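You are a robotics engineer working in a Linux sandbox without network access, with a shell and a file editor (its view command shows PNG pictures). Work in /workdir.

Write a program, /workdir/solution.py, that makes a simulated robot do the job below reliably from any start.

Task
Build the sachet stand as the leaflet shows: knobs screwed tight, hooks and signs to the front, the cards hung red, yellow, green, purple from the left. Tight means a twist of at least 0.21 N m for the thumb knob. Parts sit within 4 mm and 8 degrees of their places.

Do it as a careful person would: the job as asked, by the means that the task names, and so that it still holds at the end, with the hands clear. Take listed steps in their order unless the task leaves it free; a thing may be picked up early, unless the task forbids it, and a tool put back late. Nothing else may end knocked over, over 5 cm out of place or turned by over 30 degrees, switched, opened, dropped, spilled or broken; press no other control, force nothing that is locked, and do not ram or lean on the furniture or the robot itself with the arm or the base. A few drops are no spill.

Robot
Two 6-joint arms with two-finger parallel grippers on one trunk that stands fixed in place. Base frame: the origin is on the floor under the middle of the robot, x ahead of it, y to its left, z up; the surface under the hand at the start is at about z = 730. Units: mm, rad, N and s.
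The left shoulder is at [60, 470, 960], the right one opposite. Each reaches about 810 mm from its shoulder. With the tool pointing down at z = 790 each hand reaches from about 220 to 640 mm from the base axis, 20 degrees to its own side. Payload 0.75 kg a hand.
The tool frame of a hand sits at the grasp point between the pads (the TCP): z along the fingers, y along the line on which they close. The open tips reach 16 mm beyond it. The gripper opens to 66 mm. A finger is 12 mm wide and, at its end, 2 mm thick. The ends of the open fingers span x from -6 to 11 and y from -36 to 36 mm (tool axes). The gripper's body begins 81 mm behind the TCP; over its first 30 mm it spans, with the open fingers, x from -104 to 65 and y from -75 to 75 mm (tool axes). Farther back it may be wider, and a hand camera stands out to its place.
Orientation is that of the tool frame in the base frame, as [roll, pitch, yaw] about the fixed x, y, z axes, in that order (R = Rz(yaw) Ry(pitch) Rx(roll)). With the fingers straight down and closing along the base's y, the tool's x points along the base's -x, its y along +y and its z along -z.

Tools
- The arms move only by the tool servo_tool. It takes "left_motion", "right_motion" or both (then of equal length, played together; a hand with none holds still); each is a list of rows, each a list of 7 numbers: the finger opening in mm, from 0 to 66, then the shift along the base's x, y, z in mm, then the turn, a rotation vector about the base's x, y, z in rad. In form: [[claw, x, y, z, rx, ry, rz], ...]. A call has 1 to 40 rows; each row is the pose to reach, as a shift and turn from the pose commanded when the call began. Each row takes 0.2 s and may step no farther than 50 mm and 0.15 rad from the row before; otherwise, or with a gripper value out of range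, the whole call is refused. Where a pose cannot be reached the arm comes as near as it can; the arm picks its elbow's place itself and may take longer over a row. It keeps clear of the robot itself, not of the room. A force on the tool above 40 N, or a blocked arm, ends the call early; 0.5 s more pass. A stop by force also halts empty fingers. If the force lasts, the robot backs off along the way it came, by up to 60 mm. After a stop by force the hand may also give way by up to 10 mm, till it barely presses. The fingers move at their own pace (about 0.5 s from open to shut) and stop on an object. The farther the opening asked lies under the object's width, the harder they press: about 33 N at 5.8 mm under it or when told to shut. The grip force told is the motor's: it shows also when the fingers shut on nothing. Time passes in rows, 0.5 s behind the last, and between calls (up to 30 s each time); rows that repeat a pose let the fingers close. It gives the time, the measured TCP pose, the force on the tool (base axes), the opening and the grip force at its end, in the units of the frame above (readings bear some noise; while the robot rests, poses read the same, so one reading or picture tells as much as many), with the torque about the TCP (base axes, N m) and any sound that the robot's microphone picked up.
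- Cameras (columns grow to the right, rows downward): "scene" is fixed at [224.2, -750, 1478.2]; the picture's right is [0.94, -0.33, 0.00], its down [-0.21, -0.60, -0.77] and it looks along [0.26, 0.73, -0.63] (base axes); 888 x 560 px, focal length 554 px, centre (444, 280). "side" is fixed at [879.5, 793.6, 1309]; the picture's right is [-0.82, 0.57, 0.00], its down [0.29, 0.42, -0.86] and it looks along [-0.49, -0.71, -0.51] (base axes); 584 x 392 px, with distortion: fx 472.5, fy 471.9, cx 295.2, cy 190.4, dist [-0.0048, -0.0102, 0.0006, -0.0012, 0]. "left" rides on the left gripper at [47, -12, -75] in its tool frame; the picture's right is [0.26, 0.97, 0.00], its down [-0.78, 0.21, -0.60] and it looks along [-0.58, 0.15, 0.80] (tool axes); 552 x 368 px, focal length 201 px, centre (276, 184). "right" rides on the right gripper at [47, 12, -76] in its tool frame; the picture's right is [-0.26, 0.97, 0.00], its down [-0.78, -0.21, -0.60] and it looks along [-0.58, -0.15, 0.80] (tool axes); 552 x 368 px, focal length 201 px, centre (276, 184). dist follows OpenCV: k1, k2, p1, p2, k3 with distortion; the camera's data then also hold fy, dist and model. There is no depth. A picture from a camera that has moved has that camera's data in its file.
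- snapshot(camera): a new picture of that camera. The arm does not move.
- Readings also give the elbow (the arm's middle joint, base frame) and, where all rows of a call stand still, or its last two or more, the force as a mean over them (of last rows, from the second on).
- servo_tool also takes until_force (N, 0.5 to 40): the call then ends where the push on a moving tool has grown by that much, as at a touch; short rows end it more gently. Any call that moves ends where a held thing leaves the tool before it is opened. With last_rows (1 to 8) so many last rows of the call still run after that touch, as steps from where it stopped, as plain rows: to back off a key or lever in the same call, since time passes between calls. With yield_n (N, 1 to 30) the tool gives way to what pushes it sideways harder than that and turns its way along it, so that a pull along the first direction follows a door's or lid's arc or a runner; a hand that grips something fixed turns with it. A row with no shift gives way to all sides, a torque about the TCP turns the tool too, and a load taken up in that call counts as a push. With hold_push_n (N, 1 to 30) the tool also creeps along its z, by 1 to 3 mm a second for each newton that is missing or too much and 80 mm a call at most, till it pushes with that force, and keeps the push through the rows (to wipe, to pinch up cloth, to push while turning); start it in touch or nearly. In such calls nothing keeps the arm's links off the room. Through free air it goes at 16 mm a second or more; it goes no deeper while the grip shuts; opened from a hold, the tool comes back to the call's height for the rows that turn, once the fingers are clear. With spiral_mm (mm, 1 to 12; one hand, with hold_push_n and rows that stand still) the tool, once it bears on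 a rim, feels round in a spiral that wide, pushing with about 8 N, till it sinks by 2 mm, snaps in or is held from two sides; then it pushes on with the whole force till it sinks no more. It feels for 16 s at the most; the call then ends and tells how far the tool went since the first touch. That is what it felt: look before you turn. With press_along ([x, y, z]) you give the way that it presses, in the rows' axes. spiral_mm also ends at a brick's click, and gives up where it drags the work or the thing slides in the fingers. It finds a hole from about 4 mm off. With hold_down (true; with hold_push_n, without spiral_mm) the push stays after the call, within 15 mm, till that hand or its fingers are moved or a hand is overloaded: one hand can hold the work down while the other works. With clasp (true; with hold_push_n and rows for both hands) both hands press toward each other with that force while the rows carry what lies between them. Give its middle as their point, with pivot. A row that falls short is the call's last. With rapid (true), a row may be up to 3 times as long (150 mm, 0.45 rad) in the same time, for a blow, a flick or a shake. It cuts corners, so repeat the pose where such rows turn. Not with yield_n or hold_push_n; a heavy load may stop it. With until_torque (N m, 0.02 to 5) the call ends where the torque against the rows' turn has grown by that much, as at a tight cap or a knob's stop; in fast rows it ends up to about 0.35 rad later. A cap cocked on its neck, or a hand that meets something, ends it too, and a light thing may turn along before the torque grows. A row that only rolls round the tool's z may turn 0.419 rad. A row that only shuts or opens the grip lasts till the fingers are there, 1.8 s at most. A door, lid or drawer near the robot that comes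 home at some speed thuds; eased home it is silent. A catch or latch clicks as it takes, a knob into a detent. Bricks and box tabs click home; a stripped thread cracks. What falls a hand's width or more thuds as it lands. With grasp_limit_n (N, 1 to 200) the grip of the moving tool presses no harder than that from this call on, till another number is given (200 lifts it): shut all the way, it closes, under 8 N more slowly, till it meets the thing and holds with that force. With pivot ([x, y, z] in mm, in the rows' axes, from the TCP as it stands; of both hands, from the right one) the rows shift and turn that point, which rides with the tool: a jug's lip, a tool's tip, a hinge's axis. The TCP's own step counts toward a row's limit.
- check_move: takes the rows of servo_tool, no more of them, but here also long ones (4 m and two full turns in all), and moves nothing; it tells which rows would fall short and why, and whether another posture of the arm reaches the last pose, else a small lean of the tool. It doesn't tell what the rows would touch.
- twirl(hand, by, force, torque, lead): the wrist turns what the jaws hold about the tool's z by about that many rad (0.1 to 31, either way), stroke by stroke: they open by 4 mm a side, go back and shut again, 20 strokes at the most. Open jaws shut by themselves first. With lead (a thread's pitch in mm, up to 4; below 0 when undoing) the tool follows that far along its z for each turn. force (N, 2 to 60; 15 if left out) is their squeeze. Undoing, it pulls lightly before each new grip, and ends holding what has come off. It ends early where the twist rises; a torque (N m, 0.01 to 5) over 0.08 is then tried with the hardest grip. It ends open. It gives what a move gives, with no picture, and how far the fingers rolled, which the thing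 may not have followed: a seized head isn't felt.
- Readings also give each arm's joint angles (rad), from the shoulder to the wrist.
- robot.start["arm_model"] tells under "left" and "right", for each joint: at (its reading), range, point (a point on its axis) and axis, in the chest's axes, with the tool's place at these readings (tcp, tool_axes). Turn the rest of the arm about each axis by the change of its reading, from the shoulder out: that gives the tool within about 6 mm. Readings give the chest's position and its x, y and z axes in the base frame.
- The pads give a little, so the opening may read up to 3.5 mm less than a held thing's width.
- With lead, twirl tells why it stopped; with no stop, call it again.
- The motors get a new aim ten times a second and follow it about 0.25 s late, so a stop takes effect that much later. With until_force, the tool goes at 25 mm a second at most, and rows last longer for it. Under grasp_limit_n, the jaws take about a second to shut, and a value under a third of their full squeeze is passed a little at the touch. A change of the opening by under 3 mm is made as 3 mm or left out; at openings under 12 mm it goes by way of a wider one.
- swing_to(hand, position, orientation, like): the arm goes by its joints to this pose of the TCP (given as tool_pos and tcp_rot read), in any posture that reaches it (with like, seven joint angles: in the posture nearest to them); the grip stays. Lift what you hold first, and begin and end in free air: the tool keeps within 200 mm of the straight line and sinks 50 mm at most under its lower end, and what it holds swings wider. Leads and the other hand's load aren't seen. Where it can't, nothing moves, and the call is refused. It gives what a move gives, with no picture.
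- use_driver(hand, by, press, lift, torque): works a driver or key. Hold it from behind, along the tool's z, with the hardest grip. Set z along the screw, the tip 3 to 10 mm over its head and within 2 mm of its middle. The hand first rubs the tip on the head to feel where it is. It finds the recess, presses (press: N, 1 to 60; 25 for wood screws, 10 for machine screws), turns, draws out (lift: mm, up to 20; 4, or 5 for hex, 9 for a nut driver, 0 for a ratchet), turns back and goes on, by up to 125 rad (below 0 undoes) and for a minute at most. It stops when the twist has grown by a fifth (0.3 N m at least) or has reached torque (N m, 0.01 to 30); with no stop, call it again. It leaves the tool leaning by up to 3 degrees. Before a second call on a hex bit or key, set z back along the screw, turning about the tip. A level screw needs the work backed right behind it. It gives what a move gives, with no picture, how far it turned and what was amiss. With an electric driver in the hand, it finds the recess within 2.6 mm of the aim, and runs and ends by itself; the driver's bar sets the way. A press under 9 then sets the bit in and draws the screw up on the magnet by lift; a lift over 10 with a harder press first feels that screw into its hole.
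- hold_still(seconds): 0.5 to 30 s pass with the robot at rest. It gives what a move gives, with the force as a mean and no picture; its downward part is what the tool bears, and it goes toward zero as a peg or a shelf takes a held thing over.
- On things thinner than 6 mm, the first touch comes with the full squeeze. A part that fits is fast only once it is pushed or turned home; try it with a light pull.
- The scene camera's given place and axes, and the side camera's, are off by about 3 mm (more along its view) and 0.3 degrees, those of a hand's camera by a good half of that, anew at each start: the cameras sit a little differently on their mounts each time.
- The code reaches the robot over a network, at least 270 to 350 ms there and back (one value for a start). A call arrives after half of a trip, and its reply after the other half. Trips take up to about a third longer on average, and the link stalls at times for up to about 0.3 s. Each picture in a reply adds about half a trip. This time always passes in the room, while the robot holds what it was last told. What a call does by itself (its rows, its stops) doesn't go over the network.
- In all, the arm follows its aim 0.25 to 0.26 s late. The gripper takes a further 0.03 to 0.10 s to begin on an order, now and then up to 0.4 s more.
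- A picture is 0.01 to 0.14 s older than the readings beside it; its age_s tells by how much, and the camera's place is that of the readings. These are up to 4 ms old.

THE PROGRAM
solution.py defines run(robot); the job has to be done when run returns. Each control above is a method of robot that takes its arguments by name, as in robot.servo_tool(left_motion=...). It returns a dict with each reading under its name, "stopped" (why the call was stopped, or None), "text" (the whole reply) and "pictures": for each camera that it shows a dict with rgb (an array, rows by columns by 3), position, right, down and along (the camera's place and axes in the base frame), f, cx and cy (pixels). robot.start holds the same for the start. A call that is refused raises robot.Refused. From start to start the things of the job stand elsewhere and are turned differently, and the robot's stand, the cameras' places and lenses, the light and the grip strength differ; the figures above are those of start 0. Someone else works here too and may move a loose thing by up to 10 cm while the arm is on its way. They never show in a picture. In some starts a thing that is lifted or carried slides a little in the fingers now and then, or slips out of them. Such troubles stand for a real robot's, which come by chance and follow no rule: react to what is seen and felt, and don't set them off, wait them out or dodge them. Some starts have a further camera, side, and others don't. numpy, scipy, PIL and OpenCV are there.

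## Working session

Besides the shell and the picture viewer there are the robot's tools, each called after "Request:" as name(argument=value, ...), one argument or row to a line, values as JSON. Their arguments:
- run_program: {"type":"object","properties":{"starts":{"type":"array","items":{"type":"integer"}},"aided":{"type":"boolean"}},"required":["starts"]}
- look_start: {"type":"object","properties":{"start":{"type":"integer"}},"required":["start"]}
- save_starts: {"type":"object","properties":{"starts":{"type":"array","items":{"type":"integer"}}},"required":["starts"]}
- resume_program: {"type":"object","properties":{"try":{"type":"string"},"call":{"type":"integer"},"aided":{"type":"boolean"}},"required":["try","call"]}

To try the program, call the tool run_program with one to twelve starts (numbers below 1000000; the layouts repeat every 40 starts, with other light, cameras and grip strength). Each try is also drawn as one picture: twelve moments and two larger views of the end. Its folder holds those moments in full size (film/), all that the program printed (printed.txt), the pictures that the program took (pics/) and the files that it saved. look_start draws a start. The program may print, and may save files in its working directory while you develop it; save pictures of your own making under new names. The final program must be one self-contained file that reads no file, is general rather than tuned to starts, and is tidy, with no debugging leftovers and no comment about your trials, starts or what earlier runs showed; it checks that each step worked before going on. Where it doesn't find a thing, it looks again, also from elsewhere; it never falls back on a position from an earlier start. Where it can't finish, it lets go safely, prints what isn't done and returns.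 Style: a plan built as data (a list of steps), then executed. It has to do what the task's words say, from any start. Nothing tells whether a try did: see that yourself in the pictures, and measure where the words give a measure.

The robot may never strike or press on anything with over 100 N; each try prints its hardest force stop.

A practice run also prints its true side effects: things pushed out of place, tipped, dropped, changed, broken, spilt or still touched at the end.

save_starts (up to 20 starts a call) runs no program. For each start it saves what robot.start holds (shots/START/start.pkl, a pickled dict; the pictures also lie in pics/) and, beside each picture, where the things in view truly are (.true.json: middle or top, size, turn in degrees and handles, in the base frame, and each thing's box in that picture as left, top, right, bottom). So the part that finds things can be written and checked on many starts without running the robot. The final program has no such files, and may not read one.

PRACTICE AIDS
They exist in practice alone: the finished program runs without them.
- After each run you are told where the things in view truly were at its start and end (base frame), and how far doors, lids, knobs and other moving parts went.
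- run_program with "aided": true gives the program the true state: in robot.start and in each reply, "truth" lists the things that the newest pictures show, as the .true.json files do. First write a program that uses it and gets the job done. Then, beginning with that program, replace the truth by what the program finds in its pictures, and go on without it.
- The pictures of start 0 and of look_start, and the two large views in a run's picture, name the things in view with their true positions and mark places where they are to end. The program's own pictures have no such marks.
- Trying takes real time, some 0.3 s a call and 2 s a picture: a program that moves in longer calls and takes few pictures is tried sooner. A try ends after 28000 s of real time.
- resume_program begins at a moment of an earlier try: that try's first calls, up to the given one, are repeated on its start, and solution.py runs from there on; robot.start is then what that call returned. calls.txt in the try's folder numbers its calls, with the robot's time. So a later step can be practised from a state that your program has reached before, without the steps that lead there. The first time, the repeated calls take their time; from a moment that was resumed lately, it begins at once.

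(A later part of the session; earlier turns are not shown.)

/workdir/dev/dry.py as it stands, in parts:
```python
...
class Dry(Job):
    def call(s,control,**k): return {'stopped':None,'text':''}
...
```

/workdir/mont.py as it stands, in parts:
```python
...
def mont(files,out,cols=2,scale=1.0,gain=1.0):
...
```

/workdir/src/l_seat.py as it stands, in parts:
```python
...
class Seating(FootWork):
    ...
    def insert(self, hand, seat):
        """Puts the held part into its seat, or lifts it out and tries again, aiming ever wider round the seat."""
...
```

```bash
cd /workdir
for s in 47 48 51; do echo "#### $s"; sed -n '/== 8 /,/== 12 /p' runs/044_start$s/log.txt | grep -a -v "look \|decide" | cut -c1-170 | head -75; done
```

```text
#### 47
[281 636] == 8 set the right knob on its stud
[282 636]   way knob 1 15.6 [('left', 28, 0, 'bar', -108), ('right', 24, 45, 'post 1', 0)]
[282 636]   way knob 2 16.7 [('left', 44, 32, 'bar', 0), ('right', 16, 32, 'post 1', 0)]
[285 653]   verify knob 1 3.5 moved -0.3 0.0 0.0 est [578. 279. 746.] y40 t0 truth d[ 3.3 -4.   0.2] y-118 t0
[289 661] took knob 1 (576.3 280.4 756.1 | -179.9 -0.3 -49.4) gap 26.6 sq 33 F [19. -7.  0.]
[290 663] lifted (575.4 280.2 777.8 | -179.9 -0.2 -49.5) gap 26.6 sq 33 F [12. -4. -3.]
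[295 677]   held knob 1 in tool 2.1 0.2 10.2 | y180 t1 truth d[ 3.2 -1.9 -0.5] y22 t1 | ref  d[ 3.2 -2.4  0.4] y-90 t0
[300 688]   verify knob 1 3.2 moved -0.3 -0.3 0.1 est [406. 103. 960.] y179 t0 truth d[ 3.  -2.1  0.5] y22 t0
[300 688] seated knob 1 0.3 0.3 0.1 est [406. 103. 960.] y179 t0 truth d[ 3.  -2.1  0.5] y22 t0
[300 688]   way knob 1 4.1 [('right', 24, 45, 'post 1', 0)]
[304 708]   verify knob 1 0.3 moved -0.2 0.5 0.2 est [406. 104. 960.] y179 t0 truth d[ 3.2 -2.6  0.3] y22 t0
[308 716] took knob 1 (401.3 100.1 967.3 | 179.9 -44.8 44.2) gap 26.6 sq 33 F [ 0. -1. -0.]
[309 718] lifted (401.4 100.2 989.9 | 180.0 -44.9 44.1) gap 26.6 sq 33 F [-4. -8. -5.]
[313 745]   witness far 159 tilt 56 toward -61 vs own 70 closing 103
[315 745]   held knob 1 in tool -1.3 -0.1 9.1 | y-91 t1 truth d[ 3.1 -3.5 -0.5] y112 t1 | ref  d[ 3.3 -2.8  0.4] y-90 t0
[320 753]   held knob 1 in tool -1.4 -0.2 9.1 | y-89 t0 truth d[ 2.8 -2.8 -0.6] y113 t1 | ref  d[ 3.3 -2.8  0.4] y-90 t0
[325 760]   held knob 1 in tool -1.3 -0.1 9.1 | y-89 t0 truth d[ 2.8 -3.2 -1. ] y113 t1 | ref  d[ 3.2 -2.7  0.5] y-90 t0
[327 766] hover [0.3 -0.5 4.4 | -0.4 0.8 0.0] sd 0.5 0.5 0.6 Fz -4
[328 772] feel_in [-1.6 -1.4 0.2 | -0.9 2.0 -0.0] sd 0.9 0.8 1.0 Fz 13
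[329 775] lifted (411.9 -142.4 990.4 | 177.6 -46.0 136.9) gap 26.6 sq 33 F [-3. -2. -4.]
[331 775]   held knob 1 in tool -1.4 -0.2 9.1 | y-89 t2 truth d[ 2.8 -2.6 -0.6] y113 t2 | ref  d[ 3.2 -2.7  0.5] y-90 t0
[334 778]   held knob 1 in tool -1.3 -0.2 9.1 | y-89 t1 truth d[ 2.7 -2.4 -0.9] y113 t2 | ref  d[ 3.2 -2.7  0.5] y-90 t0
[334 778] hover [0.3 -0.0 3.9 | -0.6 0.8 -0.1] sd 0.2 0.3 0.2 Fz 0
[335 787] feel_in [-1.2 -1.0 0.4 | -1.1 2.0 0.0] sd 0.7 0.7 0.8 Fz 12
[336 789] lifted (413.1 -142.8 989.6 | 177.8 -46.6 137.0) gap 26.6 sq 33 F [-8. -3. -4.]
[338 789]   held knob 1 in tool -1.3 -0.2 9.0 | y-89 t2 truth d[ 3.2 -2.  -0.9] y114 t3 | ref  d[ 3.2 -1.8  0.6] y-90 t0
[343 796]   held knob 1 in tool -1.3 -0.2 9.0 | y-89 t0 truth d[ 2.6 -2.5 -0.8] y114 t1 | ref  d[ 3.1 -1.8  0.6] y-90 t0
[343 796] hover [0.4 -1.1 2.8 | -0.6 0.2 0.0] sd 0.2 0.3 0.2 Fz -2
[344 805] feel_in [-1.3 -1.9 0.3 | -1.2 1.6 0.0] sd 0.7 0.7 0.8 Fz 17
[345 807] lifted (411.8 -142.2 989.0 | 178.1 -46.7 137.1) gap 26.6 sq 33 F [ 4.  3. -1.]
[347 807]   held knob 1 in tool -1.3 -0.2 8.9 | y-88 t2 truth d[ 3.1 -2.3 -0.8] y114 t2 | ref  d[ 3.1 -1.9  0.6] y-90 t0
[350 811]   held knob 1 in tool -1.2 -0.3 8.7 | y-89 t1 truth d[ 2.8 -2.  -0.9] y113 t2 | ref  d[ 3.1 -1.9  0.7] y-90 t0
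[350 811] hover [1.0 1.6 5.8 | 0.4 0.1 -0.1] sd 0.2 0.3 0.2 Fz 0
[351 819] feel_in [-0.7 1.2 0.4 | -0.4 1.4 -0.4] sd 0.8 0.8 0.9 Fz 14
[352 821] lifted (414.7 -143.0 988.9 | 177.1 -46.6 137.4) gap 26.6 sq 33 F [-10.  -4.  -5.]
[354 821]   held knob 1 in tool -1.2 -0.2 8.7 | y-89 t2 truth d[ 3.1 -1.4 -0.1] y113 t3 | ref  d[ 3.  -1.   0.7] y-90 t0
[359 829]   held knob 1 in tool -1.3 -0.2 8.7 | y-89 t0 truth d[ 2.6 -1.5 -0.6] y113 t1 | ref  d[ 3.  -1.1  0.7] y-90 t0
[362 833]   held knob 1 in tool -1.3 -0.2 8.8 | y-89 t0 truth d[ 2.7 -1.4 -0.2] y114 t2 | ref  d[ 2.9 -1.1  0.7] y-90 t0
[362 833] hover [-1.1 -0.4 4.1 | -0.0 0.1 -0.0] sd 0.2 0.3 0.2 Fz -2
[363 841] feel_in [-2.2 0.3 -6.8 | -0.8 0.6 -0.4] sd 0.8 0.7 0.9 Fz 10
[364 845] push_home [-1.4 -1.2 -6.9 | -0.7 0.5 -0.0] sd 0.9 0.8 1.1 Fz 16
[367 846]   held knob 1 in tool 0.3 -0.2 7.1 | y-89 t1 truth d[ 2.6 -2.  -0.8] y113 t0 | ref  d[ 2.9 -2.1  0.7] y-90 t0
[371 852]   verify knob 1 6.5 moved -0.9 1.2 1.0 est [ 410. -137.  968.] y-89 t1 truth d[ 3.1 -2.5 -1.1] y113 t0
[371 852] seated knob 1 -0.8 -0.7 0.8 est [ 410. -138.  968.] y-89 t1 truth d[ 3.1 -2.5 -1.1] y113 t0
[371 852] == 9 screw the right knob tight
[376 877]   verify knob 1 3.4 moved 0.1 0.2 -0.2 est [ 410. -137.  968.] y-89 t1 truth d[ 3.  -2.7 -0.9] y113 t0
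[384 894]   <servo_tool> row 9 (right hand): the torque grew by the amount asked
[384 894]   roll 270 q6 21 twist -0.09
[385 895]   roll 22 q6 41 twist 0.24
[386 897]   roll 18 q6 58 twist 0.36
[387 899]   roll 8 q6 66 twist 0.40
[388 900]   roll 6 q6 72 twist 0.41
[389 902]   roll 4 q6 76 twist 0.43
[390 903]   roll -2 q6 76 twist 0.09
[392 907] == 10 set the left knob on its stud
[393 907]   way knob 2 2.9 [('left', 44, 32, 'post 2', 0)]
[397 922]   verify knob 2 3.4 moved 0.3 -0.3 0.0 est [631. 301. 746.] y30 t0 truth d[ 2.9 -3.7  0.1] y-83 t0
[403 934] took knob 2 (627.3 298.0 755.1 | 179.3 -31.8 30.8) gap 26.6 sq 33 F [ 3. -2.  0.]
[404 936] lifted (626.8 298.8 778.1 | 179.4 -32.0 30.9) gap 26.6 sq 34 F [14. -8. -2.]
[408 958]   witness far 161 tilt 76 toward 90 vs own 79 closing 90
[410 958]   held knob 2 in tool -0.9 0.0 10.4 | y-91 t0 truth d[ 3.6 -2.   0.3] y157 t1 | ref  d[ 3.2 -2.1  0.8] y-90 t0
[413 962]   held knob 2 in tool -0.8 0.0 10.2 | y-89 t1 truth d[ 3.7 -1.8 -0.1] y158 t1 | ref  d[ 3.2 -2.3  0.8] y-90 t0
[413 962] hover [-0.1 0.1 6.3 | 0.4 -0.1 -0.3] sd 0.3 0.5 0.2 Fz 1
[414 970] feel_in [0.7 -0.8 0.5 | 0.4 -0.5 -0.2] sd 0.8 0.7 0.8 Fz 14
[415 972] lifted (403.9 138.2 990.4 | -179.4 -32.5 -89.6) gap 26.6 sq 33 F [-2.  2. -3.]
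[417 972]   held knob 2 in tool -0.8 0.1 10.5 | y-89 t2 truth d[ 3.5 -2.1 -0. ] y158 t1 | ref  d[ 3.3 -2.3  0.8] y-90 t0
[421 978]   held knob 2 in tool -0.8 0.1 10.4 | y-89 t1 truth d[ 3.1 -2.3  0.3] y158 t1 | ref  d[ 3.2 -2.2  0.8] y-90 t0
[421 978] hover [-0.7 -0.4 4.7 | -0.1 -0.7 -0.1] sd 0.2 0.4 0.2 Fz -1
[422 986] feel_in [0.5 -0.6 1.0 | -0.0 -1.2 0.2] sd 0.8 0.7 0.8 Fz 11
[423 988] lifted (404.4 138.2 990.4 | -179.8 -32.3 -89.0) gap 26.6 sq 33 F [-7.  4. -6.]
[425 988]   held knob 2 in tool -0.7 0.0 10.3 | y-89 t1 truth d[ 4.  -2.1  0.5] y158 t1 | ref  d[ 2.3 -3.2  0.8] y-90 t0
[428 992]   held knob 2 in tool -0.7 0.0 10.4 | y-89 t1 truth d[ 3.3 -2.3  0.5] y158 t0 | ref  d[ 2.3 -3.1  0.7] y-90 t0
[430 992]   held knob 2 in tool -0.6 0.0 10.4 | y-89 t2 truth d[ 3.4 -2.3  0.3] y158 t0 | ref  d[ 2.3 -3.1  0.7] y-90 t0
[430 992] hover [-0.5 -0.6 5.7 | -0.1 -1.3 -0.2] sd 0.2 0.4 0.2 Fz -3
[431 1002] feel_in [0.9 -0.6 1.0 | 0.0 -2.0 -0.3] sd 0.9 0.7 0.9 Fz 16
#### 48
[265 592] == 8 set the right knob on its stud
[266 592]   way knob 1 13.5 [('left', 44, 32, 'bar', -62), ('right', 0, 0, 'post 1', 0)]
[266 592]   way knob 2 13.4 [('left', 44, 32, 'bar', -62), ('right', 0, 0, 'post 1', 0)]
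[269 611]   verify knob 2 3.5 moved 0.5 -0.7 -0.0 est [540. 151. 746.] y16 t0 truth d[-0.2  0.1 -0.1] y-96 t0
[273 619] took knob 2 (536.3 149.9 755.4 | -179.9 -32.0 15.8) gap 26.9 sq 20 F [ 1. -0. -1.]
[274 621] lifted (536.1 148.7 780.2 | 179.9 -32.0 16.0) gap 26.9 sq 20 F [-1.  2. -2.]
[279 636]   held knob 2 in tool -0.9 0.1 10.1 | y-92 t0 truth d[ 1.6 -0.8 -0.4] y156 t0 | ref  d[ 1.2 -1.3  0.1] y-91 t0
[284 646]   verify knob 2 3.2 moved 1.2 -3.0 0.1 est [342. -45. 960.] y-92 t0 truth d[ 1.2 -0.4 -0.1] y156 t0
[284 646] seated knob 2 2.9 1.2 0.1 est [342. -45. 960.] y-92 t0 truth d[ 1.2 -0.4 -0.1] y156 t0
[284 646]   way knob 2 0.0 [('right', 0, 0, 'post 1', 0)]
[288 664]   verify knob 2 2.8 moved 0.1 -0.1 0.0 est [342. -45. 960.] y-91 t0 truth d[ 1.  -0.3 -0.1] y156 t0
[294 676] took knob 2 (339.9 -44.8 970.4 | 179.9 0.5 -1.1) gap 26.9 sq 20 F [-4. -5. -0.]
[295 678] lifted (339.9 -44.6 995.3 | 179.9 0.5 -1.0) gap 26.9 sq 20 F [-3. -4. -5.]
[299 696]   witness far 229 tilt 55 toward -30 vs own 80 closing 66
[301 696]   held knob 2 in tool 2.3 -0.2 9.2 | y-90 t1 truth d[ 2.   0.  -0.8] y157 t1 | ref  d[ 0.8 -0.8  0.2] y-91 t0
[306 704]   held knob 2 in tool 2.3 -0.3 9.2 | y-90 t1 truth d[ 1.9 -0.8 -0.6] y157 t1 | ref  d[ 0.9 -0.9  0.2] y-91 t0
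[306 704] hover [0.2 -0.5 4.7 | -0.3 -0.5 0.1] sd 0.4 0.3 0.5 Fz 1
[307 712] feel_in [0.9 -2.0 -5.7 | -0.6 -0.7 0.3] sd 0.8 0.7 0.8 Fz 7
[308 715] push_home [0.8 -0.3 -6.3 | 0.1 0.0 -0.1] sd 1.1 0.9 1.0 Fz 15
[311 717]   held knob 2 in tool 1.8 -0.3 7.8 | y-91 t1 truth d[ 2.3 -1.4  0.7] y157 t0 | ref  d[ 0.9 -2.7  0.2] y-91 t0
[315 723]   verify knob 2 5.9 moved 0.4 -0.1 1.4 est [ 338. -239.  969.] y-93 t1 truth d[ 2.  -0.6 -1.5] y157 t0
[315 723] seated knob 2 -0.0 0.2 1.4 est [ 338. -239.  969.] y-91 t1 truth d[ 2.  -0.6 -1.5] y157 t0
[315 723] == 9 screw the right knob tight
[320 742]   verify knob 2 3.0 moved -0.2 0.0 -0.2 est [ 338. -239.  968.] y-91 t0 truth d[ 2.2 -0.7 -1.3] y157 t0
[325 753]   roll 270 q6 131 twist 0.08
[327 758]   roll -270 q6 -138 twist 0.00
[330 764]   roll 270 q6 130 twist 0.18
[331 766]   roll -1 q6 130 twist -0.00
[333 771]   roll -270 q6 -139 twist -0.03
[336 778]   roll 270 q6 130 twist 0.12
[338 783]   roll -270 q6 -139 twist 0.04
[341 789]   roll 270 q6 130 twist 0.06
[343 794]   roll -270 q6 -139 twist 0.02
[346 800]   roll 270 q6 130 twist 0.11
[348 805]   roll -270 q6 -139 twist -0.03
[351 811]   roll 270 q6 130 twist 0.06
[353 816]   roll -270 q6 -139 twist -0.05
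[356 822]   roll 270 q6 130 twist 0.07
[358 828]   roll -270 q6 -139 twist -0.03
[361 832]   roll 97 q6 -42 twist 0.10
[362 834]   roll 22 q6 -20 twist 0.11
[363 835]   roll 22 q6 2 twist 0.06
[364 836]   roll 22 q6 24 twist 0.15
[365 838]   roll 22 q6 46 twist 0.12
[366 839]   roll 22 q6 69 twist 0.05
[367 841]   roll 22 q6 92 twist 0.08
[368 842]   roll 22 q6 114 twist 0.02
[369 844]   roll 18 q6 131 twist 0.10
[371 849]   roll -270 q6 -138 twist -0.06
[374 852]   roll 22 q6 -117 twist 0.36
[375 854]   roll 9 q6 -108 twist 0.29
[376 855]   roll 13 q6 -95 twist 0.16
[377 857]   roll 22 q6 -74 twist 0.58
[378 858]   roll -2 q6 -74 twist 0.09
[380 862] == 10 set the left knob on its stud
[381 862]   way knob 1 1.7 [('left', 43, 18, 'post 2', 0)]
[384 879]   verify knob 1 3.4 moved 0.3 -0.5 -0.0 est [471. 158. 746.] y18 t0 truth d[-0.9 -0.5 -0. ] y-96 t0
[389 889] took knob 1 (467.3 157.3 756.6 | 179.7 -18.5 17.7) gap 26.9 sq 20 F [-4.  2.  0.]
[390 891] lifted (467.3 157.3 780.3 | 179.7 -18.5 17.6) gap 26.9 sq 20 F [ 6. -6. -1.]
[394 914]   witness far 159 tilt 75 toward 90 vs own 66 closing 88
[396 914]   held knob 1 in tool -0.1 0.0 10.6 | y-92 t1 truth d[ 0.2 -1.1 -1.5] y154 t1 | ref  d[ 1.3 -0.4  0.3] y-91 t0
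[400 920]   held knob 1 in tool -0.2 0.1 10.6 | y-92 t0 truth d[ 0.4 -0.7 -1.5] y155 t2 | ref  d[ 1.5 -0.2  0.4] y-91 t0
[400 920] hover [-0.3 0.4 4.1 | -0.1 0.8 -0.5] sd 0.3 0.5 0.3 Fz 3
[401 929] feel_in [-1.5 1.1 -3.4 | -0.0 0.9 -0.6] sd 0.7 0.8 0.8 Fz 6
[402 932] push_home [0.0 0.8 -3.8 | 0.2 -0.3 -0.1] sd 1.0 1.0 1.2 Fz 14
[405 933]   held knob 1 in tool 0.3 0.1 10.2 | y-91 t1 truth d[ 0.7 -0.6 -0.8] y156 t0 | ref  d[ 0.7 -0.1  0.3] y-91 t0
[409 940]   verify knob 1 5.5 moved 1.5 -0.6 1.3 est [343.  28. 968.] y-90 t1 truth d[ 0.6 -0.7 -0.7] y156 t0
[409 940] seated knob 1 0.3 1.2 1.3 est [343.  28. 968.] y-90 t1 truth d[ 0.5 -0.8 -0.7] y156 t0
[409 940] == 11 screw the left knob tight
[413 952]   verify knob 1 2.9 moved 0.4 0.0 -0.1 est [344.  28. 968.] y-91 t0 truth d[ 0.3 -0.9 -0.7] y156 t0
[419 965]   roll 270 q6 -124 twist 0.03
[421 970]   roll -270 q6 145 twist -0.02
[424 976]   roll 270 q6 -124 twist 0.06
[426 981]   roll -270 q6 145 twist -0.01
[429 987]   roll 270 q6 -124 twist 0.07
#### 51
[214 456] == 8 set the right knob on its stud
[215 456]   way knob 1 11.9 [('left', 0, 0, 'bar', -108), ('right', 29, 18, 'post 1', 0)]
[215 456]   way knob 2 11.8 [('left', 42, 0, 'bar', -108), ('right', 15, 18, 'post 1', 0)]
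[218 473]   verify knob 2 3.4 moved 0.2 0.4 0.1 est [482. 156. 746.] y30 t0 truth d[ 0.1 -0.8 -0.2] y52 t0
[223 482] took knob 2 (480.0 154.8 757.5 | 179.9 0.2 29.7) gap 26.7 sq 25 F [ 4. -3.  0.]
[224 484] lifted (479.3 156.3 781.1 | -179.7 0.2 29.7) gap 26.7 sq 25 F [-5.  3. -3.]
[229 499]   held knob 2 in tool 1.6 0.1 11.8 | y-86 t1 truth d[ 1.5  0.  -0.2] y-63 t1 | ref  d[ 0.9  0.5 -0.1] y-85 t0
[234 508]   verify knob 2 3.3 moved 0.8 -1.5 -0.0 est [307.  28. 960.] y-85 t0 truth d[ 1.8  0.5 -0.3] y-63 t0
[234 508] seated knob 2 1.4 0.6 -0.1 est [307.  28. 960.] y-86 t0 truth d[ 1.8  0.5 -0.3] y-63 t0
[234 508]   way knob 2 1.4 [('right', 15, 18, 'post 1', 0)]
[237 521]   verify knob 2 2.5 moved -0.5 -0.1 0.2 est [307.  28. 960.] y-86 t0 truth d[ 2.3  0.6 -0.4] y-63 t0
[244 534] took knob 2 (306.5 24.6 971.7 | -179.8 -18.0 94.8) gap 27.0 sq 25 F [4. 7. 3.]
[245 535] lifted (307.3 24.3 994.3 | -180.0 -17.9 94.8) gap 27.0 sq 25 F [ 8. 13.  4.]
[248 545]   witness far 231 tilt 55 toward -60 vs own 50 closing 70
[250 545]   held knob 2 in tool 0.4 -0.2 11.1 | y-86 t1 truth d[ 2.1  0.2 -1. ] y-64 t2 | ref  d[1.4 0.1 0. ] y-85 t0
[255 552]   held knob 2 in tool 0.3 -0.2 11.2 | y-86 t2 truth d[ 1.6 -0.  -1.3] y-64 t2 | ref  d[1.4 0.1 0. ] y-85 t0
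[255 552] hover [-0.3 -0.3 4.3 | 0.1 -0.8 -0.4] sd 0.3 0.5 0.4 Fz -2
[256 560] feel_in [-0.2 -0.6 -4.6 | -0.3 -0.7 -0.4] sd 0.9 0.8 0.9 Fz 9
[257 563] push_home [-0.1 0.2 -5.0 | -0.2 0.2 -0.3] sd 1.2 1.1 1.0 Fz 15
[260 564]   held knob 2 in tool 0.6 -0.2 10.3 | y-86 t1 truth d[ 1.8  0.  -1.4] y-64 t0 | ref  d[1.5 0.1 0.1] y-86 t0
[264 569]   verify knob 2 5.5 moved 1.0 0.5 1.6 est [ 328. -211.  969.] y-86 t1 truth d[ 2.1  0.7 -1.6] y-64 t0
[264 569] seated knob 2 -0.3 0.8 1.4 est [ 328. -211.  969.] y-87 t1 truth d[ 2.1  0.7 -1.5] y-64 t0
[264 569] == 9 screw the right knob tight
[269 591]   verify knob 2 3.3 moved 0.2 0.4 -0.2 est [ 328. -210.  968.] y-87 t0 truth d[ 1.8  0.4 -1.4] y-64 t0
[274 602]   roll 270 q6 131 twist 0.06
[276 606]   roll -270 q6 -139 twist -0.04
[279 612]   roll 270 q6 131 twist 0.07
[281 617]   roll -270 q6 -139 twist -0.02
[284 622]   roll 270 q6 130 twist 0.05
[286 627]   roll -270 q6 -139 twist -0.03
[289 632]   roll 270 q6 131 twist 0.06
[291 637]   roll -270 q6 -139 twist -0.03
[294 643]   roll 270 q6 131 twist 0.01
[296 648]   roll -270 q6 -139 twist 0.02
[299 653]   roll 270 q6 130 twist 0.07
[301 658]   roll -270 q6 -139 twist -0.02
[304 663]   roll 270 q6 131 twist -0.00
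[306 668]   roll -270 q6 -139 twist -0.01
[309 672]   roll 97 q6 -42 twist 0.03
[310 673]   roll 22 q6 -20 twist 0.05
[311 674]   roll 22 q6 3 twist 0.12
[312 676]   roll 22 q6 25 twist 0.04
[313 677]   roll 22 q6 47 twist 0.04
[314 678]   roll 22 q6 69 twist 0.13
[315 679]   roll 22 q6 92 twist 0.08
[316 680]   roll 22 q6 114 twist 0.10
[317 682]   roll 17 q6 131 twist 0.09
[319 686]   roll -270 q6 -138 twist -0.05
[322 690]   roll 22 q6 -118 twist 0.41
[323 691]   roll 5 q6 -113 twist 0.39
[324 692]   roll 6 q6 -107 twist 0.35
[325 693]   roll 9 q6 -98 twist 0.11
[326 695]   roll 22 q6 -75 twist 0.27
[327 696]   roll 15 q6 -60 twist 0.11
[328 698]   <servo_tool> row 2 (right hand): the held thing left the tool
[328 698]   roll 22 q6 -37 twist 0.02
[329 699]   roll 22 q6 -15 twist -0.01
[330 701]   roll 22 q6 8 twist 0.06
[331 702]   roll 22 q6 30 twist -0.00
[332 704]   roll 22 q6 53 twist -0.02
[333 706]   roll 22 q6 75 twist 0.01
[334 707]   roll 22 q6 97 twist 0.10
[335 709]   roll 22 q6 119 twist 0.07
[336 710]   roll 12 q6 131 twist 0.10
[338 720]   roll -270 q6 -139 twist -0.38
[340 722] !! screw the right knob tight: the fingers did not close on the knob 2
[347 729] !! screw the right knob tight: the foot has been moved
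[354 739] REFOUND foot None est [302. -68. 755.] y-78 t0 truth d[ 0.9  1.2 -0.2] y-78 t0
[357 744]   verify knob 2 3.0 moved 0.1 -0.9 0.7 est [ 358. -194.  962.] y-82 t0 truth d[ 2.1  1.9 -2. ] y-73 t0
[363 755]   <servo_tool> row 3 (right hand): the torque grew by the amount asked
[363 755]   roll 270 q6 -117 twist -0.30
[364 756]   roll 13 q6 -106 twist 0.04
[365 758]   <servo_tool> row 4 (right hand): the held thing left the tool
[365 758]   roll 22 q6 -84 twist -0.04
[366 759]   roll 22 q6 -62 twist 0.05
```

```bash
cd /workdir; tail -5 runs/044_start46/log.txt | cut -c1-200; tail -5 runs/044_start46/printed.txt; dmesg 2>/dev/null | tail -8; for s in 44 45 52 62 69; do echo "#### $s"; grep -a "!!" runs/044_start$s/log.txt | cut -c1-150 | uniq -c -f2 | tail -14; done
```

```text
[63 199] SHIFTED foot
[63 199]   look left z4.4 foot:84/397 (0.1s)
[63 199]   verify foot 5.8 moved -11.4 -5.0 1.1 est [479. -32. 756.] y9 t2 truth d[ 5.5  8.  -1.3] y10 t0
[65 202]   look left z2.4 foot:68/445 plate:76/21 (0.1s)
[71 215]   <servo_tool> row 12 (left hand): the force on the tool passed its limit at 40 N (the readings are from after the stop)
#### 44
     12 [214 487] !! lay the cross bar on the posts: no hand can take the bar to its place
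#### 45
      1 [53 131] !! bring the foot within reach: the foot has been moved
      1 [305 678] !! lay the cross bar on the posts: the left arm cannot go straight there
      6 [311 683] !! lay the cross bar on the posts: the left arm does not reach there
      3 [340 714] !! lay the cross bar on the posts: the left arm cannot go straight there
      2 [348 721] !! lay the cross bar on the posts: the left arm does not reach there
#### 52
      1 [44 100] !! bring the foot within reach: the foot has been moved
      1 [280 576] !! lay the cross bar on the posts: the left tray has been moved
      1 [359 725] !! set the right knob on its stud: the right tray has been moved
      7 [748 1540] !! put a hook into hole 2: the hook 2 is not between the fingers
      1 [882 1830] !! put a hook into hole 2: the left arm was stopped: stopped in row 5 (left hand): the force on the tool passed its limit at 40 N (the read
      1 [888 1834] !! put a hook into hole 2: the left tray has been moved
      1 [908 1881] !! put a hook into hole 2: the hook 2 is not between the fingers
      1 [951 1954] !! put a hook into hole 2: the left tray is not where it was
      1 [985 2015] !! put a hook into hole 2: the left arm was stopped: stopped in row 3 (left hand): the force on the tool passed its limit at 43 N (the read
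#### 62
      1 [52 120] !! bring the foot within reach: the right tray has been moved
      2 [106 232] !! bring the foot within reach: the foot slipped out of the fingers
     12 [723 1465] !! put a hook into hole 1: no hand can take the hook 4 to its place
#### 69
      1 [31 75] !! find the parts on the right tray: the header is not to be seen
      1 [52 132] !! find the parts on the right tray: the purple card is not to be seen
      1 [337 737] !! set the right knob on its stud: the knob 1 does not go in
     12 [694 1453] !! put a hook into hole 1: no hand can take the hook 1 to its place
```

```bash
cd /workdir; sed -n '/== 17 /,$p' runs/044_start49/log.txt | grep -a -v "decide" | cut -c1-200 | head -70; echo; sed -n '/== 16 /,$p' runs/044_start54/log.txt | grep -a -v "decide" | cut -c1-200 | head -70
```

```text
[889 1820] == 17 hang the yellow card
[890 1820]   way yellow card 0.0 [('right', 0, 0, 'hook 4', 0)]
[893 1835]   look right z2.1 yellow:81/48 RT:96/373 header:100/91 purple:75/33 (0.1s)
[893 1835]   verify yellow card 1.9 moved -0.1 -0.1 0.0 est [ 534. -539.  813.] y-96 t0 truth d[ 3.  -1.2  0.1] y-97 t0
[895 1838]   look right z1.5 yellow:79/62 RT:96/378 header:100/104 purple:35/55 (0.1s)
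[900 1847] took yellow card (535.4 -529.2 886.5 | 179.7 -0.9 83.9) gap 1.6 sq 23 F [ 6. -0. -0.]
[903 1853] lifted (534.3 -530.7 938.5 | 180.0 -1.2 84.0) gap 1.6 sq 23 F [-2.  0. -4.]
[907 1879]   witness far 159 tilt 75 toward -0 vs own 84 closing 15
[909 1879]   look left z3.5 h4:100/6 foot:92/168 red:83/76 p1:95/110 p2:100/20 h1:49/5 h2:80/31 h3:79/63 k1:84/13 bar:89/191 (0.2s)
[909 1879]   look right z3.1 h4:86/169 foot:97/210 plate:100/28 red:31/68 h2:76/42 bar:73/386 (0.2s)
[909 1879]   look left z1.6 yellow:82/88 (0.0s)
[909 1879]   look right z2.5 yellow:61/33 (0.0s)
[909 1879]   held yellow card in tool -10.6 -1.6 75.4 | y-92 t1 truth d[  1.7  -4.8 -15.3] y-91 t1 | ref  d[-0.9 -2.7 -0.1] y-90 t0
[912 1883]   look left z2.3 foot:90/166 red:84/74 p1:95/110 p2:100/19 h1:58/6 h2:83/36 h3:81/59 k1:84/13 bar:90/197 (0.1s)
[912 1883]   look right z1.9 h4:84/148 foot:80/178 plate:100/36 red:33/56 h1:100/8 bar:68/362 (0.2s)
[912 1883]   look left z0.9 yellow:85/88 (0.0s)
[912 1883]   look right z0.7 yellow:58/32 (0.0s)
[912 1883]   held yellow card in tool -11.1 -1.7 74.8 | y-92 t1 truth d[  1.8  -4.5 -16.2] y-91 t2 | ref  d[-0.9 -2.6 -0.2] y-90 t0
[917 1890]   look left z1.7 foot:90/161 red:87/74 p1:97/109 p2:89/19 h2:83/36 h3:79/55 k1:81/19 bar:91/205 (0.1s)
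[917 1890]   look right z2.2 h4:87/145 foot:85/189 plate:100/36 red:48/60 h1:100/13 bar:68/355 (0.1s)
[917 1890]   look left z0.3 yellow:84/88 (0.0s)
[917 1890]   look right z0.5 yellow:60/33 (0.0s)
[917 1890]   held yellow card in tool -10.7 -1.8 75.0 | y-91 t1 truth d[  1.8  -4.2 -16. ] y-90 t2 | ref  d[-0.9 -2.6 -0.2] y-90 t0
[922 1896]   look left z1.2 foot:89/162 red:91/74 p1:99/109 p2:95/20 h2:82/39 h3:83/55 k1:86/20 bar:89/202 (0.1s)
[922 1896]   look right z1.5 h4:87/141 foot:85/191 plate:97/36 red:47/59 h1:100/15 bar:70/351 (0.1s)
[922 1896]   look left z0.9 yellow:84/88 (0.0s)
[922 1896]   look right z0.5 yellow:62/29 (0.0s)
[922 1896]   held yellow card in tool -10.6 -1.9 75.6 | y-91 t1 truth d[  1.8  -4.4 -14.5] y-90 t2 | ref  d[-0.9 -2.6 -0.2] y-90 t0
[928 1906]   look left z1.2 foot:92/158 red:89/75 p1:99/109 p2:95/21 h2:79/39 h3:87/55 k1:82/19 bar:89/219 (0.1s)
[928 1906]   look right z2.0 h4:40/39 foot:71/95 plate:95/24 red:45/70 h1:90/95 bar:87/320 (0.2s)
[928 1906]   look left z0.6 yellow:87/96 (0.0s)
[928 1906]   look right z0.4 yellow:44/33 (0.0s)
[928 1906]   held yellow card in tool -10.2 -1.9 75.8 | y-91 t0 truth d[  0.7  -3.8 -14.9] y-90 t1 | ref  d[-0.8 -3.  -0.3] y-90 t0
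[928 1906] !! hang the yellow card: the wire has missed the card's hole
[932 1912]   look scene z6.0 RT:98/369 LT:91/197 foot:93/252 plate:91/24 header:95/83 red:57/57 yellow:69/9 green:93/50 purple:91/58 p1:85/56 p2:80/20 h1:99/34 h2:73/45 h3:75/46 h4:89/41 k1:60/40 k2:7
[933 1912]   look side z1.4 RT:88/12 LT:94/193 foot:83/5 red:80/15 green:100/20 p2:97/49 h1:84/19 h4:80/15 k2:71/23 bar:74/65 (0.1s)
[937 1918]   witness far 160 tilt 75 toward 0 vs own 83 closing 16
[939 1918]   look left z2.5 foot:89/164 red:87/82 p1:98/113 p2:100/17 h2:81/33 h3:88/62 k1:84/13 bar:84/192 (0.2s)
[939 1918]   look right z3.1 h4:71/177 foot:92/190 plate:100/25 red:61/71 h2:71/46 bar:73/385 (0.2s)
[939 1918]   look left z1.0 yellow:83/98 (0.0s)
[939 1918]   look right z0.4 yellow:65/33 (0.0s)
[939 1918]   held yellow card in tool -10.4 -2.1 76.6 | y-91 t0 truth d[  1.6  -4.6 -13.9] y-90 t1 | ref  d[-0.6 -2.9 -0.1] y-90 t0
[942 1922]   look left z1.5 foot:89/167 red:87/80 p1:96/112 p2:94/19 h1:56/6 h2:84/33 h3:85/67 k1:84/13 bar:89/206 (0.1s)
[942 1922]   look right z2.0 h4:73/143 foot:78/178 plate:97/34 red:45/63 h1:94/18 bar:69/351 (0.2s)
[942 1922]   look left z0.7 yellow:79/97 (0.0s)
[942 1922]   look right z0.3 yellow:59/31 (0.0s)
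[942 1922]   held yellow card in tool -10.7 -2.1 76.2 | y-91 t0 truth d[  2.   -4.1 -14.8] y-90 t1 | ref  d[-0.6 -2.8 -0.1] y-90 t0
[945 1926]   look left z1.7 foot:90/163 red:83/77 p1:97/110 p2:89/19 h1:48/7 h2:88/34 h3:92/64 k1:73/16 bar:84/220 (0.1s)
[945 1926]   look right z2.9 h4:57/43 foot:71/93 plate:95/23 red:9/68 h1:85/109 bar:84/319 (0.2s)
[945 1926]   look left z0.9 yellow:87/98 (0.0s)
[945 1926]   look right z0.3 yellow:44/33 (0.0s)
[945 1926]   held yellow card in tool -10.2 -2.1 76.6 | y-92 t0 truth d[  1.   -4.2 -14.1] y-90 t1 | ref  d[-0.6 -3.  -0.1] y-90 t0
[945 1926] hung [0.9 0.3 2.2 | -0.4 0.2 -0.4] sd 0.3 0.3 0.4 Fz -5
[949 1932]   look right z1.7 yellow:34/56 foot:57/122 plate:68/19 red:61/49 h1:93/89 h2:60/28 h3:88/26 h4:67/70 bar:82/158 (0.4s)
[949 1932]   look left z0.8 yellow:21/120 foot:90/164 red:79/78 p1:97/110 p2:94/19 h1:48/6 h2:80/35 h3:85/64 h4:72/11 k1:62/16 bar:85/222 (0.3s)
[949 1932]   verify yellow card -5.5 moved -0.0 -0.1 0.1 est [319. -78. 898.] y-91 t0 truth d[  44.9   -5.9 -152.9] y-90 t85
[949 1932] !! hang the yellow card: the yellow card is not where it was
[952 1937]   look scene z4.5 RT:98/367 LT:92/187 foot:92/259 plate:70/24 header:95/82 red:42/52 yellow:33/60 green:93/51 purple:91/58 p1:84/53 p2:85/20 h1:68/39 h2:75/45 h3:73/46 h4:67/41 k1:83/39 k2:
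[953 1937]   look side z1.2 RT:88/13 LT:94/195 foot:87/6 red:94/18 yellow:32/7 green:100/20 p2:96/50 h1:95/22 h2:80/5 h4:88/17 k2:71/23 bar:73/62 (0.2s)
[957 1954]   look view 0 z2.7 RT:93/74 LT:99/70 foot:68/123 plate:84/13 red:33/38 yellow:48/19 p2:57/7 h1:62/58 h2:100/21 h3:100/21 h4:97/48 k2:70/40 bar:98/119 (0.4s)
[959 1960]   look view 1 z1.5 RT:94/96 foot:67/125 plate:92/13 red:37/44 yellow:27/44 h1:100/6 h2:90/21 h3:100/30 h4:47/80 bar:97/173 (0.4s)
[961 1966]   look view 2 z4.3 RT:95/71 LT:88/78 foot:75/203 plate:25/16 red:56/49 yellow:10/51 p2:96/86 h1:63/56 h2:70/43 h4:67/54 k1:78/61 k2:48/61 bar:89/249 (0.4s)
[963 1973]   look view 3 z2.6 RT:98/80 LT:61/21 foot:72/122 plate:94/17 red:47/57 yellow:32/41 p2:78/19 h1:66/89 h2:76/26 h3:81/27 h4:59/81 bar:62/236 (0.5s)
[966 1983]   look view 0 z1.7 LT:100/116 foot:91/120 p2:90/57 (0.1s)
[969 1991]   look view 1 z1.4 RT:97/211 LT:90/26 foot:80/125 plate:44/9 h3:51/48 k1:74/21 bar:79/93 (0.3s)
[971 1998]   look view 2 z2.7 RT:88/29 LT:94/111 foot:71/154 plate:95/22 header:96/33 red:24/46 yellow:11/76 p2:89/67 h2:81/63 h3:86/52 h4:82/57 k1:74/31 bar:87/262 (0.5s)
[974 2009]   look view 3 z1.9 RT:84/59 LT:85/204 foot:85/105 red:50/42 p2:98/77 h1:83/12 k2:60/20 bar:88/35 (0.2s)
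[977 2020]   look view 0 z3.1 RT:49/28 LT:96/58 foot:75/213 plate:38/26 red:9/64 yellow:21/97 p1:92/27 p2:88/70 h1:65/69 h4:77/61 k2:60/104 bar:95/225 (0.5s)
[977 2020] !! hang the yellow card: the yellow card is not to be seen
[980 2024]   look scene z1.5 RT:98/368 LT:92/171 foot:90/236 plate:68/22 header:95/82 yellow:22/13 green:93/50 purple:90/58 p1:92/53 p2:36/22 h2:96/26 h3:75/33 h4:94/18 k1:70/39 bar:86/106 (0.3s)

[861 1694] == 16 hang the red card
[862 1694]   way red card 3.0 [('right', 9, 20, 'hook 4', 0)]
[867 1716]   look right z2.2 red:83/43 RT:96/288 header:100/69 yellow:67/58 green:73/30 purple:72/43 (0.1s)
[867 1716]   verify red card 1.6 moved -1.9 -0.9 0.0 est [ 544. -342.  813.] y-101 t0 truth d[2.3 3.  0. ] y-102 t0
[869 1719]   look right z1.7 red:69/58 RT:96/323 header:94/70 yellow:63/74 green:80/38 purple:68/56 (0.1s)
[875 1730] took red card (540.6 -359.0 883.2 | -179.4 -20.4 79.7) gap 1.7 sq 27 F [-4. -1. -0.]
[879 1738] lifted (540.1 -358.9 931.9 | -178.6 -20.4 80.2) gap 1.7 sq 26 F [ 5.  1. -0.]
[883 1761]   witness far 160 tilt 56 toward -0 vs own 63 closing 34
[885 1761]   look left z2.6 h4:84/33 foot:91/91 p2:76/17 h2:73/71 h3:54/24 k2:58/58 bar:83/201 (0.1s)
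[885 1761]   look right z2.9 h4:68/175 foot:97/117 p2:89/87 h1:92/107 h3:93/31 bar:73/476 (0.2s)
[885 1761]   look left z1.1 red:92/115 (0.0s)
[885 1761]   look right z0.5 red:48/63 (0.0s)
[885 1761]   held red card in tool -7.4 0.6 72.2 | y-88 t0 truth d[0.7 0.2 1.3] y-89 t0 | ref  d[ 0.3  0.5 -0. ] y-89 t0
[888 1764]   look left z1.9 h4:100/14 foot:89/94 p2:100/12 h1:54/11 h2:77/70 h3:71/63 k2:55/58 bar:84/250 (0.1s)
[888 1764]   look right z1.9 h4:63/168 foot:90/88 p2:84/70 h1:85/82 k2:32/25 bar:78/356 (0.2s)
[888 1764]   look left z0.8 red:93/130 (0.0s)
[888 1764]   look right z0.7 red:40/62 (0.0s)
[888 1764]   held red card in tool -7.6 0.6 72.8 | y-89 t0 truth d[-0.2 -0.   1. ] y-90 t1 | ref  d[ 0.5  0.7 -0.1] y-89 t0
[892 1769]   look left z1.4 h4:90/11 foot:88/93 p2:100/12 h1:46/15 h2:71/72 h3:72/59 k2:59/59 bar:85/268 (0.1s)
[892 1769]   look right z1.3 h4:61/156 foot:85/85 p2:90/65 h1:92/61 k2:32/47 bar:77/336 (0.2s)
[892 1769]   look left z0.4 red:93/131 (0.0s)
[892 1769]   look right z1.3 red:28/62 (0.0s)
[892 1769]   held red card in tool -7.6 0.7 72.9 | y-89 t1 truth d[-0.3 -0.1  1.1] y-90 t1 | ref  d[ 0.5  0.8 -0.1] y-89 t0
[895 1773]   look left z1.7 foot:50/97 p2:0/12 h1:21/40 h2:32/70 h3:27/59 k2:21/59 bar:32/320 (0.2s)
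[895 1773]   look right z2.0 h4:53/126 foot:83/39 p2:46/26 k2:28/86 bar:25/203 (0.4s)
[895 1773] !! hang the red card: the hook 4 is not where it was
[899 1779]   look scene z5.1 RT:98/316 LT:98/224 foot:96/155 header:100/40 red:80/25 yellow:84/35 green:92/23 purple:85/27 p1:97/41 p2:97/39 h1:66/36 h2:87/40 h3:84/39 h4:89/28 k1:93/33 k2:96/30 bar:9
[900 1779]   look side z4.3 RT:92/266 LT:95/184 foot:90/180 plate:36/21 header:85/74 yellow:64/80 green:67/60 purple:70/71 p1:72/98 p2:100/20 h1:62/32 h2:48/37 h3:75/36 h4:100/29 k1:56/30 k2:58/11 bar
[903 1792]   look view 0 z2.9 RT:81/159 LT:79/195 foot:73/154 plate:50/18 header:88/17 red:87/118 yellow:70/38 green:87/40 purple:80/38 p1:55/18 p2:81/11 h1:68/36 h2:81/37 h3:69/39 h4:90/41 k1:58/32 k
[903 1792] REFOUND hook 4 bar est [309.  61. 951.] y-91 t4 truth d[0.  0.2 2.5] y-90 t3
[907 1808]   witness far 158 tilt 55 toward -0 vs own 63 closing 34
[909 1808]   look left z2.6 h4:60/33 foot:87/96 p2:75/16 h2:76/73 h3:62/27 k2:59/58 bar:83/214 (0.2s)
[909 1808]   look right z2.9 h4:55/189 foot:96/127 p2:90/82 h1:84/116 h3:86/26 bar:73/486 (0.2s)
[909 1808]   look left z1.2 red:70/90 (0.0s)
[909 1808]   look right z0.8 red:51/68 (0.0s)
[909 1808]   held red card in tool -6.4 0.9 73.1 | y-88 t0 truth d[-0.8  0.1 -2.7] y-88 t1 | ref  d[-0.1  0.2  0. ] y-89 t0
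[912 1811]   look left z1.3 h4:67/37 foot:85/99 p2:96/27 h1:28/7 h2:74/75 h3:73/57 k2:59/57 bar:85/255 (0.1s)
[912 1811]   look right z1.6 h4:59/170 foot:91/91 p2:95/64 h1:82/77 bar:77/371 (0.1s)
[912 1811]   look left z1.1 red:82/132 (0.0s)
[912 1811]   look right z1.0 red:53/66 (0.0s)
[912 1811]   held red card in tool -6.0 0.7 72.7 | y-89 t0 truth d[-0.8 -0.3 -3.3] y-89 t1 | ref  d[0.  0.2 0. ] y-89 t0
[915 1814]   look left z1.2 h4:76/30 foot:87/98 p2:91/12 h1:22/9 h2:67/75 h3:74/63 k2:64/57 bar:85/262 (0.1s)
[915 1814]   look right z1.2 h4:62/160 foot:87/104 p2:85/63 h1:83/65 k2:57/7 bar:78/355 (0.1s)
[915 1814]   look left z0.7 red:87/135 (0.0s)
[915 1814]   look right z0.8 red:53/68 (0.0s)
[915 1814]   held red card in tool -5.9 0.7 73.0 | y-89 t0 truth d[-0.5 -0.9 -2.9] y-89 t1 | ref  d[ 0.1  0.2 -0. ] y-89 t0
[918 1818]   look left z2.1 h4:62/21 foot:82/110 p2:80/30 h1:49/36 h2:57/74 h3:76/62 k2:64/57 bar:85/330 (0.1s)
[918 1818]   look right z1.4 h4:61/133 foot:87/48 p2:98/16 k2:30/56 bar:80/208 (0.2s)
[918 1818]   look left z1.2 red:84/139 (0.0s)
[918 1818]   look right z0.7 red:42/65 (0.0s)
[918 1818]   held red card in tool -6.1 0.8 72.5 | y-89 t0 truth d[-1.   0.  -3.1] y-90 t1 | ref  d[ 0.9  0.1 -0. ] y-89 t0
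[918 1818] hung [0.3 0.3 2.1 | -0.2 -0.4 0.3] sd 0.2 0.2 0.5 Fz 3
[922 1824]   look right z2.7 red:12/52 foot:86/118 plate:94/17 p2:44/9 h1:74/27 h2:69/36 h3:72/36 h4:71/85 k2:37/62 bar:95/115 (0.3s)
[922 1824]   look left z1.8 red:15/149 foot:83/104 p2:64/31 h1:69/57 h2:64/74 h3:74/61 h4:76/38 k2:61/57 bar:83/385 (0.4s)
[922 1824]   verify red card -8.8 moved 0.4 -0.4 -0.1 est [304.  60. 897.] y-90 t0 truth d[   1.9 -100.5 -137.9] y-172 t90
[922 1824] !! hang the red card: the red card is not where it was
[925 1828]   look scene z3.5 RT:98/320 LT:98/226 foot:94/160 header:100/40 red:6/8 yellow:83/34 green:83/25 purple:85/27 p1:97/40 p2:97/40 h1:72/36 h2:90/38 h3:86/38 h4:84/13 k1:90/36 k2:95/28 bar:87/
[926 1828]   look side z3.5 RT:92/265 LT:95/184 foot:88/180 plate:74/21 header:83/73 yellow:65/80 green:70/60 purple:71/71 p1:75/98 p2:100/20 h1:82/35 h2:83/37 h3:94/34 h4:80/26 k1:61/30 k2:67/11 bar:
[929 1839]   look view 0 z3.0 RT:64/126 LT:71/194 foot:58/127 plate:100/14 red:14/23 p1:25/8 h1:91/53 h2:84/59 h3:88/53 h4:58/48 k1:65/66 k2:81/43 bar:94/249 (0.3s)
[931 1843]   look view 1 z3.4 RT:58/79 LT:72/147 foot:74/143 plate:89/19 red:19/28 p1:53/32 p2:70/10 h1:63/106 h2:56/59 h3:62/98 h4:83/74 k2:66/80 bar:56/447 (0.6s)
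[933 1847]   look view 2 z2.3 LT:72/122 foot:86/182 plate:100/33 red:8/91 p2:94/35 h4:66/23 k2:30/74 bar:96/25 (0.4s)
[935 1854]   look view 3 z4.5 RT:75/57 LT:100/16 foot:84/212 plate:80/15 red:29/67 yellow:73/32 green:93/44 purple:45/35 p1:60/28 p2:89/93 h1:66/51 h2:50/10 h3:77/27 h4:55/63 k1:73/13 k2:50/101 bar:67
[938 1871]   look view 0 z3.0 RT:100/46 LT:91/145 foot:89/126 red:7/66 p1:96/74 p2:99/95 h1:64/54 h4:68/42 k2:78/58 bar:96/164 (0.3s)
[941 1885]   look view 1 z1.3 LT:95/174 foot:70/136 red:24/20 p2:88/94 (0.3s)
[944 1898]   look view 2 z1.5 RT:72/178 LT:86/21 foot:68/82 plate:94/19 header:97/43 red:31/37 yellow:100/49 green:98/23 purple:94/53 p1:92/82 p2:100/40 h2:55/9 k1:38/20 k2:62/14 bar:79/43 (0.4s)
[944 1898] !! hang the red card: the red card is not to be seen
[947 1901]   look scene z2.4 RT:98/321 LT:97/226 foot:95/155 header:100/40 red:8/23 yellow:83/34 green:87/25 purple:85/27 p1:97/40 p2:92/40 h1:94/38 h2:92/40 h3:93/38 h4:58/34 k1:88/36 k2:95/29 bar:94
[948 1901]   look side z1.9 RT:93/265 LT:96/184 foot:89/179 plate:83/21 header:85/74 red:16/50 yellow:63/80 green:72/60 purple:68/71 p1:79/99 p2:95/20 h1:65/35 h2:70/37 h3:97/34 h4:96/28 k1:62/31 k2:5
[949 1901]   way red card 0.0 [('left', 0, 0, 'hook 4', 0)]
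[952 1914]   look left z3.4 red:44/57 foot:83/177 plate:85/7 p1:72/20 p2:85/21 h1:86/36 h2:94/44 h3:82/46 h4:68/52 k1:52/38 k2:64/96 bar:65/244 (0.4s)
```

```bash
cd /workdir; ls runs/044_start54/o | grep -a "^089[25]\|^0918\|^0915" | grep jpg; cat mont.py; mkdir -p v; python3 mont.py v/a.png 2 0.9 runs/044_start54/o/0892_leftx.jpg runs/044_start54/o/0892_rightx.jpg runs/044_start54/o/0895_left.jpg runs/044_start54/o/0895_right.jpg runs/044_start54/o/0918_leftx.jpg runs/044_start54/o/0918_right.jpg
```

```text
0892_right.jpg
0892_rightx.jpg
0895_right.jpg
0915_right.jpg
0915_rightx.jpg
0918_right.jpg
0918_rightx.jpg
import sys,cv2,numpy as np,os
def mont(files,out,cols=2,scale=1.0,gain=1.0):
    ims=[cv2.imread(f) for f in files]
    ims=[cv2.resize(i,None,fx=scale,fy=scale,interpolation=cv2.INTER_CUBIC if scale>1 else cv2.INTER_AREA) for i in ims]
    h=max(i.shape[0] for i in ims); w=max(i.shape[1] for i in ims)
    rows=(len(ims)+cols-1)//cols
    M=np.zeros((rows*h,cols*w,3),np.uint8)
    for k,(i,f) in enumerate(zip(ims,files)):
        i=np.clip(255*(i/255.)**(1/gain),0,255).astype('uint8'); cv2.putText(i,os.path.basename(f) if 'shots' not in f else f[6:9],(3,12),0,0.45,(0,255,255),1)
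        M[k//cols*h:k//cols*h+i.shape[0],k%cols*w:k%cols*w+i.shape[1]]=i
    cv2.imwrite(out,M)
if __name__=='__main__':
    mont(sys.argv[4:],sys.argv[1],int(sys.argv[2]),float(sys.argv[3]),1.3)[ WARN:0@0.018] global loadsave.cpp:275 findDecoder imread_('runs/044_start54/o/0892_leftx.jpg'): can't open/read file: check file path/integrity
[ WARN:0@0.023] global loadsave.cpp:275 findDecoder imread_('runs/044_start54/o/0895_left.jpg'): can't open/read file: check file path/integrity
[ WARN:0@0.026] global loadsave.cpp:275 findDecoder imread_('runs/044_start54/o/0918_leftx.jpg'): can't open/read file: check file path/integrity
Traceback (most recent call last):
  File "/workdir/mont.py", line 13, in <module>
    mont(sys.argv[4:],sys.argv[1],int(sys.argv[2]),float(sys.argv[3]),1.3)
    ~~~~^^^^^^^^^^^^^^^^^^^^^^^^^^^^^^^^^^^^^^^^^^^^^^^^^^^^^^^^^^^^^^^^^^
  File "/workdir/mont.py", line 4, in mont
    ims=[cv2.resize(i,None,fx=scale,fy=scale,interpolation=cv2.INTER_CUBIC if scale>1 else cv2.INTER_AREA) for i in ims]
         ~~~~~~~~~~^^^^^^^^^^^^^^^^^^^^^^^^^^^^^^^^^^^^^^^^^^^^^^^^^^^^^^^^^^^^^^^^^^^^^^^^^^^^^^^^^^^^^^^
cv2.error: OpenCV(4.12.0) /io/opencv/modules/imgproc/src/resize.cpp:4208: error: (-215:Assertion failed) !ssize.empty() in function 'resize'
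```

View /workdir/v/a.png

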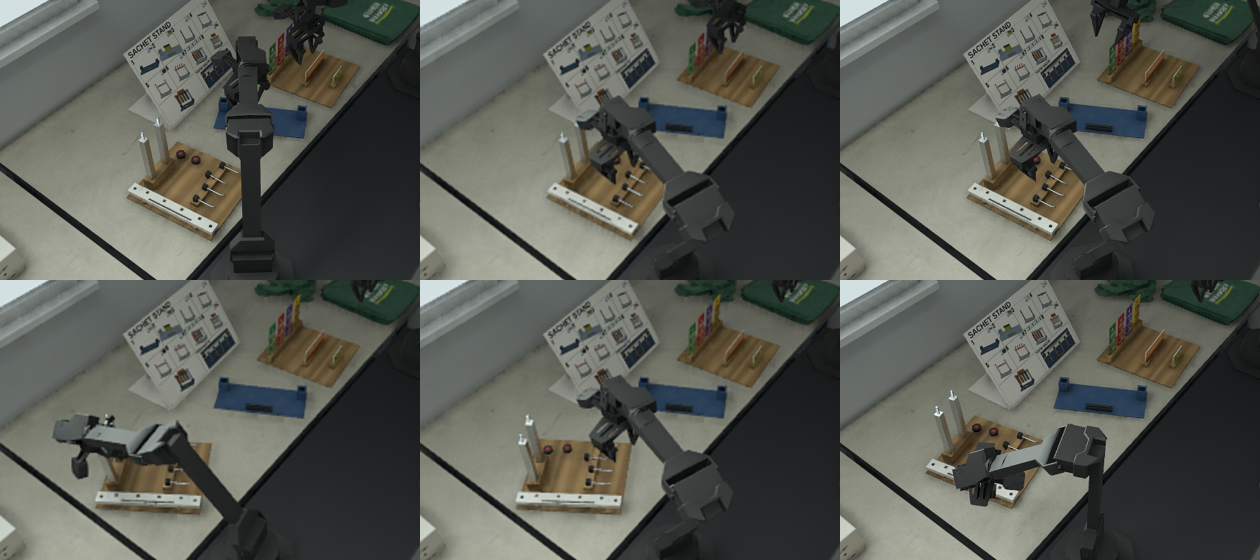

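```bash
cd /workdir; cat > O <<'E'
#!/usr/bin/env python3
# O run start scale cols call[:cam] ... -> v/a.png (last overlay of that call, or nearest earlier)
import sys,glob,os
sys.path.insert(0,'/workdir'); from mont import mont
run,start,scale,cols=sys.argv[1:5]; d='/workdir/runs/%03d_start%s/o/'%(int(run),start); fs=sorted(glob.glob(d+'[0-9]*.jpg')); out=[]
for a in sys.argv[5:]:
    n,_,cam=a.partition(':'); c=[f for f in fs if int(os.path.basename(f)[:4])<=int(n) and cam in os.path.basename(f)]
    last=os.path.basename(c[-1])[:4]; c=[f for f in c if os.path.basename(f)[:4]==last]; out.append(c[0] if not os.environ.get('X') else c[-1])
if os.path.exists('/workdir/v/a.png'): os.remove('/workdir/v/a.png')
mont(out,'/workdir/v/a.png',int(cols),float(scale),1.0)
E
chmod +x O; ./O 44 54 0.85 2 892:left 892:right 895:left 895:right 918:left 918:right
```

```text
(no output)
```

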